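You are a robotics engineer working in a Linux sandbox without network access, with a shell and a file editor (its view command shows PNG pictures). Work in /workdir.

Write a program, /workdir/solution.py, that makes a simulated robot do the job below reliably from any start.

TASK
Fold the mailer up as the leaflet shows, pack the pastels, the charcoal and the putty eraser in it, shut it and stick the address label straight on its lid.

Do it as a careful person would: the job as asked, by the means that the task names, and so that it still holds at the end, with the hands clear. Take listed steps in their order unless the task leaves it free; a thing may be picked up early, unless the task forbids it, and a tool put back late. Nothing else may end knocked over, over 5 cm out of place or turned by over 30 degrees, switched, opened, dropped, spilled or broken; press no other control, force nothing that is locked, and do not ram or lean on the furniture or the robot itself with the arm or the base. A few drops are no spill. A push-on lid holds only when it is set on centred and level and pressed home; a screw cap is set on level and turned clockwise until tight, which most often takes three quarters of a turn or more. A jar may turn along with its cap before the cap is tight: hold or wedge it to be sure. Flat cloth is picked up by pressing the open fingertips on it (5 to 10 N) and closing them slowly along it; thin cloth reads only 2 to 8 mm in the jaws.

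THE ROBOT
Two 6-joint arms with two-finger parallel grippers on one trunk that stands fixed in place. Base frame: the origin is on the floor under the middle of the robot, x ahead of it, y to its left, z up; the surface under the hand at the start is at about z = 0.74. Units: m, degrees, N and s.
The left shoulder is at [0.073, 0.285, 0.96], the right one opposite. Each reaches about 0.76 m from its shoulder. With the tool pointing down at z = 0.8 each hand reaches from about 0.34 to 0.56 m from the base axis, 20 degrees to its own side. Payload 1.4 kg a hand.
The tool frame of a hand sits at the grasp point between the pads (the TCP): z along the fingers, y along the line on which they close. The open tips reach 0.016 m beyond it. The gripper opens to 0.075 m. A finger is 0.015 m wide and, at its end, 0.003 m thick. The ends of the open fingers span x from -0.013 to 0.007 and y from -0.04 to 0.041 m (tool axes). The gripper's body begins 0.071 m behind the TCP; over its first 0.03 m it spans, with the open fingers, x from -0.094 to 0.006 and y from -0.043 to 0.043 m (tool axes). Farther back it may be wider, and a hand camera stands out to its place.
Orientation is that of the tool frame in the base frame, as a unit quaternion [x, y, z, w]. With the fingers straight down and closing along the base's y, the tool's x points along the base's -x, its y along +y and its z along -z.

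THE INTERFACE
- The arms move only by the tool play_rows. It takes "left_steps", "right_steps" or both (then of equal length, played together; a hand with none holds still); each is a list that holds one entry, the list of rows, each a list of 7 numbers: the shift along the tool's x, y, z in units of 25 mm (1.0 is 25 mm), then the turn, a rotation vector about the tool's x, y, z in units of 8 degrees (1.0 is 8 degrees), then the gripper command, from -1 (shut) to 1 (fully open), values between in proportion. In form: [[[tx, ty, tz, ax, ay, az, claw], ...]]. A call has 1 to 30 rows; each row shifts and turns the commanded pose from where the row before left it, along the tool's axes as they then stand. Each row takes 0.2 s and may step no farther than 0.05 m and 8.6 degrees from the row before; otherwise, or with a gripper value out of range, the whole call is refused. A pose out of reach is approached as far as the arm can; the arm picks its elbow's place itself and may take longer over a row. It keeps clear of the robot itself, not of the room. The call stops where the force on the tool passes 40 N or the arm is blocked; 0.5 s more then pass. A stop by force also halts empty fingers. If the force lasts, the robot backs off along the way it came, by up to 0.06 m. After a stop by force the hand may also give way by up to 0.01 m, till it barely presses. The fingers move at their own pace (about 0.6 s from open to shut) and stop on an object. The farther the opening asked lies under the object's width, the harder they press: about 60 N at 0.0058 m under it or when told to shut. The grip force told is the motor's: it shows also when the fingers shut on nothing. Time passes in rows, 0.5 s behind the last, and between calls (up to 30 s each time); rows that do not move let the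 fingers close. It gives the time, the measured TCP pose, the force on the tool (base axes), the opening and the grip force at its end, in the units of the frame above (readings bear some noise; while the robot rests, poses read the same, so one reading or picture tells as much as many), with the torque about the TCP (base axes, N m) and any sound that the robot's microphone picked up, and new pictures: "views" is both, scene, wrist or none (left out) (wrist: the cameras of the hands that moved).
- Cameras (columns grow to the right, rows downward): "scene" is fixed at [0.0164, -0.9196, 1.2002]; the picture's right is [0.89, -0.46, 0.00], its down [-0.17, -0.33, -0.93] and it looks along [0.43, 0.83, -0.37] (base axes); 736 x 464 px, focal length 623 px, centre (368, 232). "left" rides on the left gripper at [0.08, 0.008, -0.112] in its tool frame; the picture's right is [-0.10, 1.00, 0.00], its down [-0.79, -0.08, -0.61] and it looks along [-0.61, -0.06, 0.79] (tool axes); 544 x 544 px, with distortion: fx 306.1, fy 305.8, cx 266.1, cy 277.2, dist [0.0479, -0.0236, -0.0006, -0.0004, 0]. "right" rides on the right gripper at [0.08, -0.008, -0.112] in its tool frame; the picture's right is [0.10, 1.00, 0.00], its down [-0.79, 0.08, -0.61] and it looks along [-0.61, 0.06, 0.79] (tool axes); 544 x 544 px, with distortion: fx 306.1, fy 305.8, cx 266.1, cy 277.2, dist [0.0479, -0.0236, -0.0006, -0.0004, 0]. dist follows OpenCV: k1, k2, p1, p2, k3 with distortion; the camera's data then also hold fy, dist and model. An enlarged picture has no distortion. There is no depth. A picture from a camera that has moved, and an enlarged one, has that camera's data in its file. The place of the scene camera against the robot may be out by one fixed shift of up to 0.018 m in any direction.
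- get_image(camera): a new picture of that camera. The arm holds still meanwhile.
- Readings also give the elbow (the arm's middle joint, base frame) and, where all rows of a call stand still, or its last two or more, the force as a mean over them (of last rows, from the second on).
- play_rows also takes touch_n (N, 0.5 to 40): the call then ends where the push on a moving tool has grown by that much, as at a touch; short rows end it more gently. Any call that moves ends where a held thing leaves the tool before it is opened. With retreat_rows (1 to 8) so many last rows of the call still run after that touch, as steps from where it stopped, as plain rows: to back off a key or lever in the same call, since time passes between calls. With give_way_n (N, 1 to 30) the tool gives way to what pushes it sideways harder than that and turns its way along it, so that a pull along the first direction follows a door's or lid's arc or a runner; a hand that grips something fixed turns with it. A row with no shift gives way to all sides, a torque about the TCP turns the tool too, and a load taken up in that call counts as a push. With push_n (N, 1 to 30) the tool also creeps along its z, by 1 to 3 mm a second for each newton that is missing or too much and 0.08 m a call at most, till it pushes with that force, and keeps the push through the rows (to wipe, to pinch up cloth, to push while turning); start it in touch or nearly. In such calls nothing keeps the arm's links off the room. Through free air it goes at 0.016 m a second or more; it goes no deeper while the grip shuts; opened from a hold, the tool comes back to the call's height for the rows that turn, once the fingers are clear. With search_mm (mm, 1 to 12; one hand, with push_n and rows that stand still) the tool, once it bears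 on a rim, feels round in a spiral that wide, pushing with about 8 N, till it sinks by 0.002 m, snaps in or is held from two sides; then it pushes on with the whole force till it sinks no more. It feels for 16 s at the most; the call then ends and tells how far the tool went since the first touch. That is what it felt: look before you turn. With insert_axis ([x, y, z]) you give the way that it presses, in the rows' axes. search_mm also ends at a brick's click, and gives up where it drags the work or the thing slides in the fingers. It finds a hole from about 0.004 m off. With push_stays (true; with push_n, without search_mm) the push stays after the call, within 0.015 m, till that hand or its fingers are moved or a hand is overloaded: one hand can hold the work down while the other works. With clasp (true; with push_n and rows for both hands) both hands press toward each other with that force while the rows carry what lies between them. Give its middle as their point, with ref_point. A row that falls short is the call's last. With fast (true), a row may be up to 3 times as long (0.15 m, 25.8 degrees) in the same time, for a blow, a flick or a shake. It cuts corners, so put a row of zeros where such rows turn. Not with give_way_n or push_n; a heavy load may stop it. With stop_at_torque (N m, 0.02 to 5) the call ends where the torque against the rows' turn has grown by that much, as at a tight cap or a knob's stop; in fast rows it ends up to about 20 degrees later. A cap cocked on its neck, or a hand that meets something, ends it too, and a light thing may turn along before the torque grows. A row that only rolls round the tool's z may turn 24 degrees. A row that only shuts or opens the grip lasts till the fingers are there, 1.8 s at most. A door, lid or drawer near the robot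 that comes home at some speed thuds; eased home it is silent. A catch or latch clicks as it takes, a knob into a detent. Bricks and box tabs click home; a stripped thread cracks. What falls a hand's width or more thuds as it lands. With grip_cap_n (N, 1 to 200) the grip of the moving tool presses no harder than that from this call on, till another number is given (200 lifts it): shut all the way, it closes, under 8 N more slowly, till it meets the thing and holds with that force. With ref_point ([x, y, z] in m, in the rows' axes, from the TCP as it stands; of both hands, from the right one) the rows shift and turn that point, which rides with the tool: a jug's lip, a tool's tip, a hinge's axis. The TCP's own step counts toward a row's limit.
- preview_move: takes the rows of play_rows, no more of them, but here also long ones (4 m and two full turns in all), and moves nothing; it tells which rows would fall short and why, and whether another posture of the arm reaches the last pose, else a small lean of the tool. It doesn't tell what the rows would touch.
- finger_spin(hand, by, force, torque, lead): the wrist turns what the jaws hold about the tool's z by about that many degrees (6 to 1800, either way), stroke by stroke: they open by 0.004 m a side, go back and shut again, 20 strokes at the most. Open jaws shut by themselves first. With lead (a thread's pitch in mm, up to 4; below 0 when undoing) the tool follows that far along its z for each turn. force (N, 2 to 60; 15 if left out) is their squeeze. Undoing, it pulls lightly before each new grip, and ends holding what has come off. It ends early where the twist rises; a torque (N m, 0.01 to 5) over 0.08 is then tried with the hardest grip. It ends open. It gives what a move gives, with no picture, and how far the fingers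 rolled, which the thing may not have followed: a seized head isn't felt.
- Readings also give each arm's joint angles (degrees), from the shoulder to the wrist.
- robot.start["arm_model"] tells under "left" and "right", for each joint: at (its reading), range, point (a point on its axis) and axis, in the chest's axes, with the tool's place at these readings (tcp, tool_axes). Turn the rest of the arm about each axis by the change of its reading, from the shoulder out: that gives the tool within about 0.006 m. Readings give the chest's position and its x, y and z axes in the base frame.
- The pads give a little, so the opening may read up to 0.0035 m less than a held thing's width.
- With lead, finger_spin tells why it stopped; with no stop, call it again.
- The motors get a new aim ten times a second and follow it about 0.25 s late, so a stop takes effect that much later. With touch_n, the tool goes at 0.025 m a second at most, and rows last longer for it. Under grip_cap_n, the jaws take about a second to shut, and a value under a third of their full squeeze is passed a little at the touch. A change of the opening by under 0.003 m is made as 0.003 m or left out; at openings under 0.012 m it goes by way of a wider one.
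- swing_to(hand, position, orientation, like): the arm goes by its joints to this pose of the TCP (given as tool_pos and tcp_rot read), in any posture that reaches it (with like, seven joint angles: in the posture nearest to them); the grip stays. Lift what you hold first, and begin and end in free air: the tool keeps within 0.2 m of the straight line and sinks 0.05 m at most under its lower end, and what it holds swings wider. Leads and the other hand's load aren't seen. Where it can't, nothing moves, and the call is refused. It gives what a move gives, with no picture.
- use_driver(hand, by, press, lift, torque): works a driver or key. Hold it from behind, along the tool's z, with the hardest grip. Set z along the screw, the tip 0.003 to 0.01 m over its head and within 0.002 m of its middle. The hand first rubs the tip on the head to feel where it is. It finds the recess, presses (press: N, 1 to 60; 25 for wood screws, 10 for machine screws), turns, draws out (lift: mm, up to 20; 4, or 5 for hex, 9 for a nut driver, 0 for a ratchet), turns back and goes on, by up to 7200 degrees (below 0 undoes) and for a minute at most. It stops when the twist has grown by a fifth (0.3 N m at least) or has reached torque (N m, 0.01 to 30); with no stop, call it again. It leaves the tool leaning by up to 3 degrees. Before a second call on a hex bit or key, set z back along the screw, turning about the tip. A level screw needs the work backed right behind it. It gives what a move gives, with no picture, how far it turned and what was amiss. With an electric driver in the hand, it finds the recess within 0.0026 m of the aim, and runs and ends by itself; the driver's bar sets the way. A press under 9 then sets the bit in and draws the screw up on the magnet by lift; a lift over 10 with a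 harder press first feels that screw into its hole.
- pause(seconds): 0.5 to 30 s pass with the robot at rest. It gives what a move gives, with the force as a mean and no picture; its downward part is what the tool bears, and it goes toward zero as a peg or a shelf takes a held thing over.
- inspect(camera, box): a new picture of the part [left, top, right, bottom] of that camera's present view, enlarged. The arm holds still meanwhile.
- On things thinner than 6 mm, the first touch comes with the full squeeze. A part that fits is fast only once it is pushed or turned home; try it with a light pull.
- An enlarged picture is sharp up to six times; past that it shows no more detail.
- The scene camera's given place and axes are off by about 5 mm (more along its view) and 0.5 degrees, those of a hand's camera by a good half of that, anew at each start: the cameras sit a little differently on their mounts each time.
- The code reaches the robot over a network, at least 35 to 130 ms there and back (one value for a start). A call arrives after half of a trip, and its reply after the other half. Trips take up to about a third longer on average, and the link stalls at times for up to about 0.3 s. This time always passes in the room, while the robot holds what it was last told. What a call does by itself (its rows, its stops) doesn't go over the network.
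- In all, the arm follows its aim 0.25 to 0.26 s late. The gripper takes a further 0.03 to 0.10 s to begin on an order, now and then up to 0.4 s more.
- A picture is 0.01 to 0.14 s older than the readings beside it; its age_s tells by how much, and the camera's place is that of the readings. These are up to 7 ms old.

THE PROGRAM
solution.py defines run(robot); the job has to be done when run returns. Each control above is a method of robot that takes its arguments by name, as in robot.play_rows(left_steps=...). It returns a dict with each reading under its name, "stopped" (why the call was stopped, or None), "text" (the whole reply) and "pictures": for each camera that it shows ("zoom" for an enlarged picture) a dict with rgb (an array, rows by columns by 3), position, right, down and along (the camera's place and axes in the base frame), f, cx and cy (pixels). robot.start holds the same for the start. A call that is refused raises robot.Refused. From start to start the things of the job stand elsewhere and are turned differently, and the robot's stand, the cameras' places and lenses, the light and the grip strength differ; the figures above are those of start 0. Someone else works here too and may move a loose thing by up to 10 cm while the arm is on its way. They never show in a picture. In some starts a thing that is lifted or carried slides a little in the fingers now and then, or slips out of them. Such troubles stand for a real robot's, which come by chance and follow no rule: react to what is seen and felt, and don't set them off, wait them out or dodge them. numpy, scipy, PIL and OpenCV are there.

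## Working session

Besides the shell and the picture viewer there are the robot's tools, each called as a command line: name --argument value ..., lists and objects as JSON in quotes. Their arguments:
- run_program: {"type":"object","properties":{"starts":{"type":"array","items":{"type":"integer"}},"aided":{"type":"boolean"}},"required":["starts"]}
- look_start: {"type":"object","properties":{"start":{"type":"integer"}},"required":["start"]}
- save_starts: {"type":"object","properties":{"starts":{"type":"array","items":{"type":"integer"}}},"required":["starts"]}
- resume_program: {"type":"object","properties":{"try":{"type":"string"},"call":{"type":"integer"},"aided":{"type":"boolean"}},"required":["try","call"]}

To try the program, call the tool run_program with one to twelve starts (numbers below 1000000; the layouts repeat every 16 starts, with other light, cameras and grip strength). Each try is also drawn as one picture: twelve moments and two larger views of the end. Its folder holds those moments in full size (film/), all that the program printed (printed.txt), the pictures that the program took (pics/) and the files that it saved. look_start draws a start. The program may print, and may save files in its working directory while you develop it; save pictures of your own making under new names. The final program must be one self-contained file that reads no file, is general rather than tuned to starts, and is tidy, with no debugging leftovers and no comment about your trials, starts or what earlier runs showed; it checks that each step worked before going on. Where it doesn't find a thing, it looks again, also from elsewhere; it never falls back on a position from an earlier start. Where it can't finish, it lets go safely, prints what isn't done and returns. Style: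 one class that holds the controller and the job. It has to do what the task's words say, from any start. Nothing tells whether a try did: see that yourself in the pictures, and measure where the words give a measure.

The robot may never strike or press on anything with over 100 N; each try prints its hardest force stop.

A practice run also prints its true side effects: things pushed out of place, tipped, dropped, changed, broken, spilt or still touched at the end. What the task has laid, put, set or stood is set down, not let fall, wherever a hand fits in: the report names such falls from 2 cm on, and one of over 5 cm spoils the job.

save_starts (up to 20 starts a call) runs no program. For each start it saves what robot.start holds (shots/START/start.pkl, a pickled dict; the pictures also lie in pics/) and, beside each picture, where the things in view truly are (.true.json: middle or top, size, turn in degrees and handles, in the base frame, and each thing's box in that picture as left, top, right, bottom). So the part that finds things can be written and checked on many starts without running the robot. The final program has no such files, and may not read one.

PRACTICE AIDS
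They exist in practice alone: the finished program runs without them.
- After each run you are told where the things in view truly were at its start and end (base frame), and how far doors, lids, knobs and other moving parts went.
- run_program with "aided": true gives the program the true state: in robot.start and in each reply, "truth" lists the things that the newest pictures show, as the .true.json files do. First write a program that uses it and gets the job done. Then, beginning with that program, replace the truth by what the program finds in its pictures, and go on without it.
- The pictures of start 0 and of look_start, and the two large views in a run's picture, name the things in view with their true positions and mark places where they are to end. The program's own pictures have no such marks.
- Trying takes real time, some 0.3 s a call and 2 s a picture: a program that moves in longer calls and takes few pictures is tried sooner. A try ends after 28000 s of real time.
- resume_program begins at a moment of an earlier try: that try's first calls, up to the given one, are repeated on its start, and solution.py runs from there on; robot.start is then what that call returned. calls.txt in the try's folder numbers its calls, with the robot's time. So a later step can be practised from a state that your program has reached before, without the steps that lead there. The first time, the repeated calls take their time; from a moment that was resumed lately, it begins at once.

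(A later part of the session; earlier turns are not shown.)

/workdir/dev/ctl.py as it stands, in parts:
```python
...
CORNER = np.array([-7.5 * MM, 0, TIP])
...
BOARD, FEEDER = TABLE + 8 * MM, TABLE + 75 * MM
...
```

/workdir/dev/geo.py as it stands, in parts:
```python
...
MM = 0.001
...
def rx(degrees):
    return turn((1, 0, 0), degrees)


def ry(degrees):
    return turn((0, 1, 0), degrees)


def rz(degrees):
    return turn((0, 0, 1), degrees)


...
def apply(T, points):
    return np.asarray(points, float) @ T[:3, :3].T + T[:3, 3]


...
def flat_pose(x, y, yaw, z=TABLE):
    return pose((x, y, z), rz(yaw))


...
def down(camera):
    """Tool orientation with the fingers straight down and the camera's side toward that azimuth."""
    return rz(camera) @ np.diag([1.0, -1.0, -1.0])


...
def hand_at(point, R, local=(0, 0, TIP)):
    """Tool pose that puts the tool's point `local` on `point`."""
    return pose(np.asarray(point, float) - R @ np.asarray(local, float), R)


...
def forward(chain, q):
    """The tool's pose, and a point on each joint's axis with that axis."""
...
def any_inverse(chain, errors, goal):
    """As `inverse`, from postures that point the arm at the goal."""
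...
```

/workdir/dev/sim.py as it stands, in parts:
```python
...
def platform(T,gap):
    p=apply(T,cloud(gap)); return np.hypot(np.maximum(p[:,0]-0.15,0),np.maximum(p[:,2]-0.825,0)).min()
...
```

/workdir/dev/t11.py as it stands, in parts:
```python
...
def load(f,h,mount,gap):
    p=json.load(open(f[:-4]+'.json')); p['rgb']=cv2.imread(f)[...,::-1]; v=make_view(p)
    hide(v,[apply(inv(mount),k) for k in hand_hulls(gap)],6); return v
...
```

View /workdir/v/m.png

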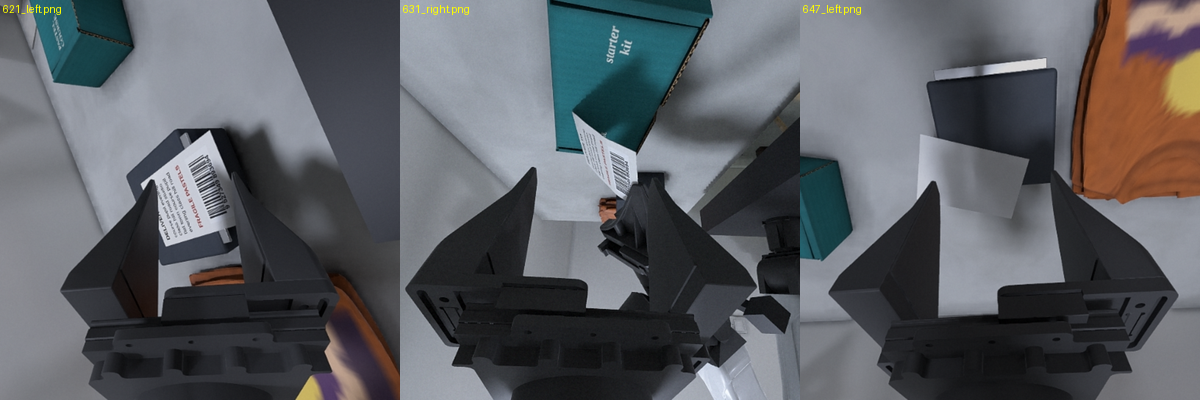

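```bash
cd /workdir && cat > dev/t12.py <<'EOF'
exec(open('/workdir/dev/dry.py').read())
import pickle
d=pickle.load(open('/workdir/runs/085_start9/ck_1.pkl','rb'))[1]
rows=[]
def add(L,p,r,a,y,z,t,g):
    if t=='ik': return
    T=flat_pose(*L,-90,FEEDER)@hand_at(np.array([-4,y,z])*MM,rx(p)@rz(a)@ry(r)@down(0),CORNER)
    q,m=any_inverse(d['chain']['left'],d['errors']['left'],T); Tr,pts,_=forward(d['chain']['left'],q)
    rows.append(dict(bad='row 10' in t or ', 10' in t,T=Tr,q=q,pts=pts,g=g,key=(L,p,r,a,y,z)))
for k,t in pickle.load(open('/workdir/runs/089_start9/pv.pkl','rb')).items(): add(k[0],k[1],k[2],0,k[3],k[4],t,.075)
for k,t in pickle.load(open('/workdir/runs/090_start9/pv.pkl','rb')).items(): add(k[0],k[1],k[2],0,k[3],k[4],t,.075)
for k,t in pickle.load(open('/workdir/runs/091_start9/pv.pkl','rb')).items(): add(*k,t,.05)
pickle.dump(rows,open('/workdir/dev/body.pkl','wb'))
bad=np.array([r['bad'] for r in rows]); print(len(rows),bad.sum())
for g in (None,.0,.04):
    c=np.array([1000*platform(r['T'],r['g'] if g is None else g) for r in rows]); print('gap',g,'ok min',np.sort(c[~bad])[:6].round(),'bad above',(c[bad]>c[~bad].min()).sum())
# which hand point best separates
best=[]
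for x in range(-100,121,20):
  for y in range(-60,61,20):
    for z in range(-260,1,20):
        P=np.array([apply(r['T'],np.array([x,y,z])*MM) for r in rows])
        for top in (0.825,0.86,0.9,0.95,2):
          for fr in (0.1,0.15):
            c=np.hypot(np.maximum(P[:,0]-fr,0),np.maximum(P[:,2]-top,0)); best.append(((c[bad]<c[~bad].min()).sum(),x,y,z,top,fr,round(c[~bad].min(),3)))
print(sorted(best)[::-1][:8])
c=np.array([1000*platform(r['T'],.04) for r in rows])
for r,k in zip(rows,c):
    if r['bad'] and k>45: print(r['key'],round(k),'cam',apply(r['T'],(0.08,0.008,-0.112)).round(3),'wrist',r['pts'][3].round(3),r['q'].round())
EOF
python3 dev/t12.py | cut -c1-420 | head -40
```

```text
648 281
gap None ok min [0. 4. 4. 5. 6. 6.] bad above 238
gap 0.0 ok min [15. 15. 18. 18. 19. 22.] bad above 247
gap 0.04 ok min [11. 11. 15. 16. 16. 18.] bad above 258
[(np.int64(203), 0, 20, -100, 0.9, 0.15, np.float64(0.018)), (np.int64(202), 0, 40, -100, 0.9, 0.15, np.float64(0.003)), (np.int64(195), -20, 20, -120, 0.9, 0.15, np.float64(0.018)), (np.int64(191), -40, -20, -80, 0.86, 0.15, np.float64(0.079)), (np.int64(185), -20, 40, -120, 0.86, 0.1, np.float64(0.056)), (np.int64(184), -20, 40, -80, 0.86, 0.15, np.float64(0.021)), (np.int64(183), -40, 0, -80, 0.86, 0.15, np.float6
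((0.298, 0.33), 46, -15, 0, -65, 60) 66 cam [0.127 0.286 0.972] wrist [0.112 0.412 1.068] [-65. -25. 160.  39.  44.  22.]
((0.298, 0.33), 46, -30, 0, -50, 50) 54 cam [0.135 0.323 0.967] wrist [0.156 0.47  1.036] [-61.   2. 150.  39.  39.  12.]
((0.298, 0.33), 46, -30, 0, -65, 60) 52 cam [0.119 0.323 0.977] wrist [0.143 0.477 1.044] [-65.  -0. 150.  47.  40.   5.]
((0.298, 0.33), 46, -40, 0, -65, 60) 49 cam [0.119 0.349 0.976] wrist [0.167 0.513 1.02 ] [-63.  13. 142.  55.  40.  -5.]
((0.298, 0.33), 46, -48, 0, -65, 60) 47 cam [0.121 0.37  0.974] wrist [0.189 0.536 0.996] [-61.  23. 135.  63.  40. -12.]
((0.298, 0.33), 40, -30, 0, -65, 60) 57 cam [0.131 0.324 0.988] wrist [0.154 0.474 1.055] [-62.  -2. 148.  48.  45.  12.]
((0.298, 0.33), 40, -40, 0, -65, 60) 52 cam [0.131 0.35  0.988] wrist [0.177 0.51  1.03 ] [-61.  12. 141.  56.  43.   2.]
((0.298, 0.33), 52, -30, 0, -50, 50) 47 cam [0.124 0.323 0.954] wrist [0.147 0.473 1.024] [-63.   4. 152.  38.  35.   5.]
((0.298, 0.33), 52, -30, 0, -65, 60) 47 cam [0.109 0.323 0.964] wrist [0.134 0.481 1.031] [-68.   3. 151.  47.  36.  -2.]
((0.298, 0.33), 52, -40, 0, -50, 50) 45 cam [0.123 0.349 0.954] wrist [0.175 0.511 1.001] [-62.  18. 142.  49.  35.  -7.]
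((0.288, 0.33), 46, -15, 0, -50, 50) 58 cam [0.132 0.286 0.962] wrist [0.116 0.409 1.057] [-63. -23. 162.  33.  44.  25.]
((0.288, 0.33), 46, -15, 0, -65, 60) 62 cam [0.116 0.286 0.972] wrist [0.105 0.417 1.068] [-69. -24. 160.  43.  44.  16.]
((0.288, 0.33), 46, -30, 0, -50, 50) 46 cam [0.124 0.323 0.967] wrist [0.147 0.474 1.035] [-63.   2. 151.  42.  40.   8.]
((0.288, 0.33), 46, -30, 0, -65, 60) 47 cam [0.109 0.323 0.977] wrist [0.134 0.481 1.043] [-68.   0. 150.  50.  41.   1.]
((0.288, 0.33), 40, -30, 0, -65, 60) 53 cam [0.121 0.324 0.988] wrist [0.144 0.478 1.054] [-65.  -2. 148.  51.  46.   8.]
((0.298, 0.38), 46, -15, 0, -65, 60) 65 cam [0.126 0.335 0.971] wrist [0.116 0.47  1.067] [-72.  -9. 150.  40.  44.  12.]
((0.298, 0.38), 52, -30, 0, -50, 50) 46 cam [0.123 0.373 0.954] wrist [0.149 0.533 1.02 ] [-69.  15. 139.  47.  37.  -4.]
((0.288, 0.38), 46, -15, 0, -50, 50) 56 cam [0.131 0.335 0.961] wrist [0.12  0.468 1.057] [-70.  -7. 152.  35.  44.  14.]
((0.288, 0.38), 46, -15, 0, -65, 60) 60 cam [0.116 0.335 0.971] wrist [0.107 0.475 1.067] [-75.  -8. 150.  43.  44.   7.]
((0.29, 0.33), 42, -42, 0, -44, 40) 46 cam [0.139 0.354 0.963] wrist [0.191 0.513 1.003] [-58.  19. 140.  49.  41.   2.]
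((0.29, 0.38), 42, -42, 0, -44, 40) 45 cam [0.139 0.404 0.963] wrist [0.191 0.57  0.999] [-64.  27. 127.  59.  44.  -5.]
((0.29, 0.325), 38, -30, -22, -47, 14) 49 cam [0.143 0.322 0.943] wrist [0.199 0.448 1.043] [-47.   2. 148.  35.  55.  11.]
```

```bash
cd /workdir && cat > dev/t13.py <<'EOF'
exec(open('/workdir/dev/dry.py').read())
import pickle,itertools
rows=pickle.load(open('/workdir/dev/body.pkl','rb')); bad=np.array([r['bad'] for r in rows]); T=np.array([r['T'] for r in rows]); G=np.array([r['g'] for r in rows])
pts=[(x,y,z,0) for x in range(-100,121,20) for y in range(-60,61,20) for z in range(-200,1,20)]+[(x,y,z,s) for x in (-50,-25,0) for y in (0,) for z in (-70,-40,-10) for s in(-1,1)]
def feat(T,G,pt,box):
    x,y,z,s=pt; loc=np.c_[np.full(len(G),x*MM),y*MM+s*G/2,np.full(len(G),z*MM),np.ones(len(G))]; P=np.einsum('nij,nj->ni',T,loc); fr,top,ym=box
    return np.sqrt(np.maximum(P[:,0]-fr,0)**2+np.maximum(P[:,2]-top,0)**2+np.maximum(P[:,1]-ym,0)**2)
boxes=list(itertools.product((0.06,0.1,0.125,0.15),(0.825,0.86,0.9,0.95,2),(0.285,0.32,0.36,0.4,9)))
C=[];K=[]
for pt in pts:
    for b in boxes:
        c=feat(T,G,pt,b); t=c[~bad].min(); C.append(c[bad]<t); K.append((pt,b,t))
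C=np.array(C); Cf=C.astype('f4'); top=np.argsort(-C.sum(1))[:1500]
U=(1-Cf[top])@Cf.T+Cf[top].sum(1)[:,None]; i,j=np.unravel_index(U.argmax(),U.shape); sel=[top[i],j]; print(U.max(),bad.sum())
left=~(C[sel[0]]|C[sel[1]])
for _ in range(2):
    k=(C&left).sum(1).argmax(); print((C[k]&left).sum()); sel.append(k); left&=~C[k]
M=[K[k] for k in sel]; print(M); pickle.dump(M,open('/workdir/dev/bodym.pkl','wb'))
d=pickle.load(open('/workdir/runs/085_start9/ck_1.pkl','rb'))[1]
for y in (.33,.38):
  for px,p,r in ((-4,46,-30),(-4,40,-38),(6,46,-46),(6,40,-46),(6,36,-46),(14,46,-54),(14,40,-54)):
    out=[]
    for a in (0,-8,-16):
        m=[]
        for yy,z,g in ((-35,70,50),(-45,22,50),(-46,14,50),(-37,0,50),(-37,10,0)):
            H=flat_pose(.283,y,-90,FEEDER)@hand_at(np.array([px,yy,z])*MM,rx(p)@rz(a)@ry(r)@down(0),CORNER)
            Tr=forward(d['chain']['left'],any_inverse(d['chain']['left'],d['errors']['left'],H)[0])[0]
            m.append(min(1000*(feat(Tr[None],np.array([g*MM]),pt,b)[0]-t) for pt,b,t in M))
        out.append(' '.join('%3.0f'%k for k in m))
    print(y,px,p,r,' | '.join(out))
EOF
python3 dev/t13.py
```

```text
237.0 281
22
9
[((0, 20, -100, 0), (0.15, 0.9, 9), np.float64(0.018455888945906468)), ((0, 0, -40, 1), (0.1, 0.825, 0.36), np.float64(0.09236559196119683)), ((-50, 0, -70, 1), (0.15, 0.825, 9), np.float64(0.047592564942893045)), ((80, 0, -120, 0), (0.1, 2, 0.32), np.float64(0.03754436027705566))]
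0.33 -4 46 -30  -1 -18 -18 -11 -11 |  -1 -13 -14  -6  -5 |  -1 -13 -14  -6  -5
0.33 -4 40 -38  19  -7  -8   0   1 |  21   1  -1   7   8 |  22  10   7  12  16
0.33 6 46 -46  18  -7  -8   1   1 |  21   1  -0   7   9 |  23   9   5  12  18
0.33 6 40 -46  27  -1  -3   4   6 |  30   7   3   9  15 |  34  13   9  15  25
0.33 6 36 -46  34   3   0   6  11 |  38   9   6  11  20 |  41  15  12  17  30
0.33 14 46 -54  19  -0  -3   5   9 |  32   6   3  10  18 |  38  12   9  16  28
0.33 14 40 -54  26   2  -0   7  13 |  40   8   5  12  23 |  47  15  12  18  34
0.38 -4 46 -30  25 -18 -18 -11 -11 |  30 -13 -15  -6  -6 |  30  -6  -9  -0   0
0.38 -4 40 -38  32  -7  -8   0   1 |  41   1  -1   8   8 |  50  10   7  16  16
0.38 6 46 -46  18  -7  -8   1   1 |  30   1   0   9   9 |  42  10   9  17  18
0.38 6 40 -46  28  -1  -2   6   7 |  39   8   7  15  16 |  51  17  16  24  25
0.38 6 36 -46  34   3   2   9  11 |  45  12  11  20  20 |  57  22  21  29  30
0.38 14 46 -54  19   1   0   9   9 |  31  10   9  18  18 |  45  20  19  28  28
0.38 14 40 -54  26   6   5  13  14 |  39  16  15  24  24 |  53  26  24  30  34
```

```bash
cd /workdir && ls dev && cat b.sh && wc -l dev/{geo,art,prints,ctl,fold,lid,fin,dbg,e}.py
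```

```text
art.py
body.pkl
bodym.pkl
cal1.pkl
cal1.py
cal2.py
cal3.py
cal4.py
caldes.py
ctl.py
dbg.py
dry.py
e.py
e_label.py
ed.py
f1.py
fin.py
fold.py
geo.py
geo1.py
geo2.npy
geo2.py
hv.py
items.py
lay.py
lib0.py
lid.py
lid_old.py
mont.py
o1.py
o2.py
p5.py
pic.py
poses.npy
prints.py
prys.py
r10.py
r11.py
r12.py
r13.py
r14.py
r15.py
r2.py
r3.py
r4.py
r5.py
r6.py
r7.py
r8.py
r9.py
roll.npy
roll1.py
seestat.py
sides.py
sim.py
t1.py
t10.py
t11.py
t12.py
t13.py
t2.py
t3.py
t4.py
t5.py
t6.py
t7.py
t8.py
t9.py
track.py
vis0.py
vm.py
vs.py
vt.py
w1.py
./mk.sh dev/geo.py dev/art.py dev/prints.py dev/ctl.py dev/fold.py dev/lid.py dev/fin.py dev/dbg.py dev/e.py
   450 dev/geo.py
   118 dev/art.py
    76 dev/prints.py
   341 dev/ctl.py
   542 dev/fold.py
   150 dev/lid.py
   257 dev/fin.py
   123 dev/dbg.py
     3 dev/e.py
  2060 total
```

```bash
cd /workdir && cat dev/fin.py
```

```text
    # ------------------------------------------------------------ the goods

    def present_tray(self):
        """Slides the open mailer to where the right hand can load it."""
        self.home = flat_pose(0.39, np.clip(self.label[1, 3] - 0.355, -0.025, 0), -90)
        self.clamp("left" if self.mailer[1, 3] > 0 else "right")
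        self.release(*HANDS)
        self.side_view("right", lid=(-45, 15))

    def grip_for(self, name, top):
        """A grip that the right hand can take: its pose in the frame of the thing's top, and the thing's size along
        and across the fingers."""
        length, width, height = PRINTS[name].size
        for lean in (8, -12) if length < 60 else (8, 0):
            for yaw in (90, 270, 0, 180) if length < 60 else (0, 180):
                grip = hand_at(np.array([PACKING[name][0], 0, 4.5 - height]) * MM, ry(lean) @ down(0))
                if self.can_reach("right", top @ pose(R=rz(yaw)) @ grip):
                    return yaw, grip, *((width, length) if yaw % 180 else (length, width))
        raise Unfinished(f"the {name} can't be reached")

    def feel_down(self, h, level):
        """Lowers the fingertips until they, or what they hold, touch down at about this level, and takes the load off."""
        low = shifted(self.goal[h], (level - 6 * MM - apply(self.hand(h), POINT)[2]) * UP)
        self.move({h: shifted(low, 18 * MM * UP)}, speed=0.1)
        self.move({h: low}, speed=0.04, rest=1)
        self.move({h: shifted(low, max(apply(self.hand(h), POINT)[2] - level + 6 * MM, 0) * UP)})

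    def pick(self, name, top):
        """Takes a thing up by its sides, and tells how it is held."""
        h = "right"
        yaw, grip, length, width = self.grip_for(name, top)
        self.glide({h: shifted(top @ pose(R=rz(yaw)) @ grip, 60 * MM * UP)})
        self.move({h: shifted(self.goal[h], -32 * MM * UP)}, rest=2)
        top = self.sight(h, name, top, least=0.5, reach=20, swing=12)
        require(top is not None, f"the {name} isn't where it was seen")
        around = top @ pose(R=rz(yaw)) @ grip
        self.move({h: shifted(around, 22 * MM * UP)}, jaws=width + 23, rest=1)
        self.settle(h, self.goal[h], within=1.5 * MM, tries=2)
        self.feel_down(h, BOARD)
        self.move({h: shifted(self.goal[h], 3 * MM * UP)})
        self.jaws(h, 0, grip_cap_n=PACKING[name][1], rest=7)
        self.note(h, 'gripped')
        self.set_down = h, around
        self.move({h: shifted(around, (TABLE + 0.12 - around[2, 3]) * UP)}, speed=0.1)
        return yaw, grip, length, width

    def pack(self, name):
        h, height, (end, row) = "right", PRINTS[name].size[2], PACKING[name][2]
        top = self.search(h, name, GOODS_PLACES + [self.mailer[:2, 3]], BOARD + height * MM)
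        if (np.abs(inv(self.mailer) @ top)[:2, 3] < (0.095, 0.06)).all():
            return
        yaw, grip, length, width = self.pick(name, top)
        place = self.mailer @ pose(np.array([end + length / 2, row, 2 + height]) * MM)
        over = shifted(place @ grip, 98 * MM * UP)

        def check_hold():
            require(abs(self.gap(h) / MM - width) < 6, f"the {name} isn't in the fingers")

        check_hold()
        self.glide({h: shifted(over, self.mailer[:3, 0] * (0.28 - (end + length / 2) * MM))})
        check_hold()
        self.move({h: over}, rest=1)
        self.note(h, 'over')
        check_hold()
        self.set_down = h, place @ grip
        self.settle(h, over, within=1.5 * MM, tries=2)
        self.feel_down(h, TABLE + 9 * MM)
        self.note(h, 'set')
        self.jaws(h, width + 9, grip_cap_n=200, rest=2)
        self.set_down = None
        if name == "charcoal":
            self.nudge_back(h, row - width / 2)
        self.lift_off(h, height=130)
        self.side_view(h, lid=(-45, 15))
        self.glide({h: self.facing((95, -25, 275), (15, 0, 20))}, jaws=75, rest=2)
        require(self.sight(h, name, place @ pose(R=rz(yaw)), least=0.45, reach=36, swing=15) is not None,
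                f"the {name} isn't seen in the mailer")

    def nudge_back(self, h, face):
        """Slides what has been set down to the back wall, which leaves the front of the floor free."""
        R = ry(8) @ down(0)
        self.move({h: shifted(self.goal[h], 25 * MM * UP)})
        self.move({h: self.at((0, face - 12, 32), R)}, jaws=0, rest=2)
        self.move({h: [self.at((0, face - 12, 9), R), self.at((0, 22, 9), R)]}, speed=0.04, rest=1)
        self.note(h, 'nudged')
        self.move({h: self.at((0, 0, 20), R)})

    # ------------------------------------------------------------ the label

    def find_label(self):
        places = LABEL_PLACES if self.label is None else [self.label[:2, 3]] + LABEL_PLACES
        self.label = self.search("left", "label", places, FEEDER, swing=24)

    def on_label(self, taking=False):
        """How the left hand is turned on the label: where that lies near the robot's body, it leans away from this."""
        near = np.interp(self.label[0, 3], (0.285, 0.33), (1, 0))
        return rx(46 - 3 * near * taking) @ rz(-18 * near * taking) @ ry(-30 - 8 * near) @ down(0)

    def take_label(self):
        """Pinches the end that overhangs the feeder and lifts the label off."""
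        def by(y, z):
            return self.label @ hand_at(np.array([-4, y, z]) * MM, self.on_label(taking=z < 75), CORNER)

        self.find_label()
        self.glide({"left": by(-44, 70)}, jaws=50)
        self.move({"left": by(-45, 34)}, speed=0.08, rest=2)
        seen = fit_label(self.look("left"), self.label, np.array([10 * MM] * 3 + [0.04] * 3))
        require(seen is not None, "the label isn't where it was seen")
        self.say('label off', (apply(inv(self.label) @ seen, (0, -0.04, 0)) - (0, -0.04, 0)) / MM)
        self.label = shifted(self.label, apply(seen, (0, -0.04, 0)) - apply(self.label, (0, -0.04, 0)))
        self.move({"left": [by(-46, 14), by(-37, 0)]}, speed=0.05, rest=1)
        self.settle("left", by(-37, 0), within=1.5 * MM, tries=2)
        self.note("left", 'at label', CORNER)
        self.jaws("left", 40)
        self.set_down = "left", by(-38, 14)
        self.move({"left": [by(-37, 3), by(-37, 10)]}, jaws=[18, 0], speed=0.01, rest=3)
        self.note("left", 'label pinched', CORNER)
        self.move({"left": [by(-36, 35), by(-20, 80), by(-20, 125)]}, speed=0.05)

    def lay_label(self):
        """Measures how the label hangs in the fingers, sets its far edge on the lid and lays it down from there."""
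        def holding(y, z):
            return self.at((7, y, 72 + z), self.on_label(), CORNER)

        hanging = inv(holding(0, 0)) @ self.mailer @ pose(np.array([11, 0, 72]) * MM, rx(-54.5)) @ pose((0, 37 * MM, 0))
        self.glide({"left": holding(-25, 125)})
        self.move({"left": holding(-25, 92)}, speed=0.06, rest=3)
        spread = np.array([6 * MM, 5 * MM, 2 * MM, 0.04, 0.02, 0.12])
        seen = fit_label(self.look("right"), self.hand("left") @ hanging, spread, free=84)
        require(seen is not None, "the label isn't in the fingers")
        slip = inv(self.hand("left") @ hanging) @ seen
        self.say('slip', slip[:3, 3] / MM, yaw_of(slip))
        mend = hanging @ inv(flat_pose(*slip[:2, 3], yaw_of(slip), 0)) @ inv(hanging)
        self.move({"left": holding(6.5, 92) @ mend}, speed=0.06, rest=1)
        self.move({"left": [holding(y, z) @ mend for y, z in LAYING]}, speed=0.03, rest=1)
        self.set_down = None
        self.note("left", 'laid', CORNER)
        R = rx(5) @ ry(28) @ down(0)
        self.glide({"right": self.at((50, 30, 125), R)}, jaws=0)
        self.dab((5, 30), R)
        self.jaws("left", 16, rest=3)
        self.move({"left": [holding(-67, 18) @ mend, holding(-73, 70) @ mend]}, speed=0.04)
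        self.park("left")
        self.lift_off("right", height=90)

    def dab(self, spot, R):
        z = 72 + 0.04 * spot[1] + 7 * abs(R[2, 0])
        self.move({"right": self.at((*spot, z + 12), R)}, speed=0.1)
        self.move({"right": [self.at((*spot, z - 1), R), self.pressing("right", (*spot, z), R, -9 * UP)]}, speed=0.05, rest=1)

    def label_on_lid(self):
        self.glide({"right": self.facing((200, 20, 260), (13, 10, 85))}, jaws=75, rest=2)
        self.tried(self.locate, "right")
        return self.sight("right", "label", self.mailer @ pose(72 * MM * UP), least=0.3, reach=40, swing=30)

    def stick_label(self):
        self.home = flat_pose(0.39, 0.04, -102)
        self.slide_home(75, 74, within=14)
        if self.label_on_lid() is None:
            self.take_label()
            self.lay_label()

    def press_label(self):
        """Presses the label on from its far end to its near one, and checks how it lies."""
        R = rx(8) @ ry(12) @ down(0)
        self.glide({"right": self.at((11, 40, 100), R)}, jaws=0)
        for y in np.linspace(47.5, -47.5, 6):
            for x in (11, -13, 35):
                self.dab((x, y), R)
                self.move({"right": shifted(self.hand("right"), 10 * MM * UP)})
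            self.note("right", 'dab')
        self.lift_off("right", height=150)
        label = self.label_on_lid()
        require(label is not None, "the label isn't seen on the lid")
        self.say('on lid', (inv(self.mailer) @ label)[:2, 3] / MM, yaw_of(inv(self.mailer) @ label))
        require(abs(yaw_of(inv(self.mailer) @ label)) < 8, "the label lies askew")
        self.park("right")

    # ------------------------------------------------------------ the whole job

    def stand_back(self, h):
        """Opens a hand a little and takes it up and away, leaning it as the arm's reach asks."""
        self.withdraw(h, opening=self.gap(h) / MM + 12, by=15)
        R = (inv(self.mailer) @ self.hand(h))[:3, :3]
        point = (self.tip(h) - 50 * R[:, 2]) * (1, 1, 0) + 175 * UP
        goals = [self.at(point, rx(lean) @ R) for lean in (0, 15, 30)]
        self.glide({h: max(goals, key=lambda T: min(any_inverse(self.chain[h], self.errors[h], T)[1], 3))})

    def let_go(self, keep=()):
        """Sets down what a hand carries and takes the hands clear, but for one that has a panel to `keep`."""
        if self.set_down:
            (h, T), self.set_down = self.set_down, None
            self.move({h: [shifted(T, max(0.0, self.goal[h][2, 3] - T[2, 3]) * UP), T]}, speed=0.08)
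        for h in sorted(HANDS, key=lambda h: h in self.holding):
            if h not in self.holding and np.abs(self.aimed[h] - PARKED).max() > 1 and self.tip(h)[2] < 165:
                self.stand_back(h)
            if self.holding.get(h) not in keep or not MM < self.gap(h) < 9 * MM:
                self.release(h)

    def look_again(self, creases):
        """Finds the mailer anew, and how the creases that were last worked on stand."""
        doubt = {name: (-45, 125) for name in creases if name not in self.locked}
        for h in HANDS if any(name.endswith("L") for name in creases) else HANDS[::-1]:
            if h not in self.holding:
                if self.tried(self.side_view, h, **doubt):
                    return
                self.park(h)

    def tried(self, action, *args, **options):
        try:
            action(*args, **options)
            return True
        except (Unfinished, self.robot.Refused) as trouble:
            print("Trouble:", trouble)
            self.troubled(trouble)
            return False

    def attempt(self, step, creases):
        for keep in (("front", "lid"), ("front", "lid"), (), ()):
            if self.tried(step):
                return True
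            if self.mailer is not None:
                if not self.tried(self.let_go, keep):
                    self.tried(self.let_go)
                self.tried(self.look_again, creases)
        return False

    def steps(self):
        """The job: each step's name, its method and the creases that it works on."""
        h, g = HANDS if self.home is None or self.label[1, 3] > min(0.355, self.label[0, 3]) else HANDS[::-1]
        H, G = h[0].upper(), g[0].upper()
        return [("find the mailer", self.survey, []),
                ("lay the blank square", self.square_up, []),
                ("fold up the front wall", partial(self.front_wall, h), ["front"]),
                ("fold in one front ear", partial(self.front_ear, g), ["front", "fear" + G]),
                ("fold in the other front ear", partial(self.front_ear, h), ["front", "fear" + H]),
                ("fold up the back wall", partial(self.back_wall, h), ["back", "lid"]),
                ("roll in one side", partial(self.side, h), ["back", "lid", "outer" + H, "inner" + H]),
                ("roll in the other side", partial(self.side, g), ["outer" + G, "inner" + G]),
                ("set the mailer ready", self.present_tray, ["lid"]),
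                *[(f"pack the {name}", partial(self.pack, name), ["lid"]) for name in PACKING],
                ("fold the tuck flap", self.fold_tuck, ["lid", "tuck"]),
                ("fold the right wing", partial(self.fold_wing, "right"), ["lid", "wingR"]),
                ("fold the left wing", partial(self.fold_wing, "left"), ["lid", "wingL"]),
                ("shut the lid", self.shut, ["lid", "tuck"]),
                ("lay the label on the lid", self.stick_label, []),
                ("press the label on", self.press_label, [])]

    def run(self, first=0):
        for i in range(first, len(self.steps())):
            name, step, creases = self.steps()[i]
            self.starting(i, name)
            if not self.attempt(step, creases):
                print("Not done:", "; ".join(name for name, _, _ in self.steps()[i:]))
                return
        print("The mailer is folded, packed, shut and labelled.")
```

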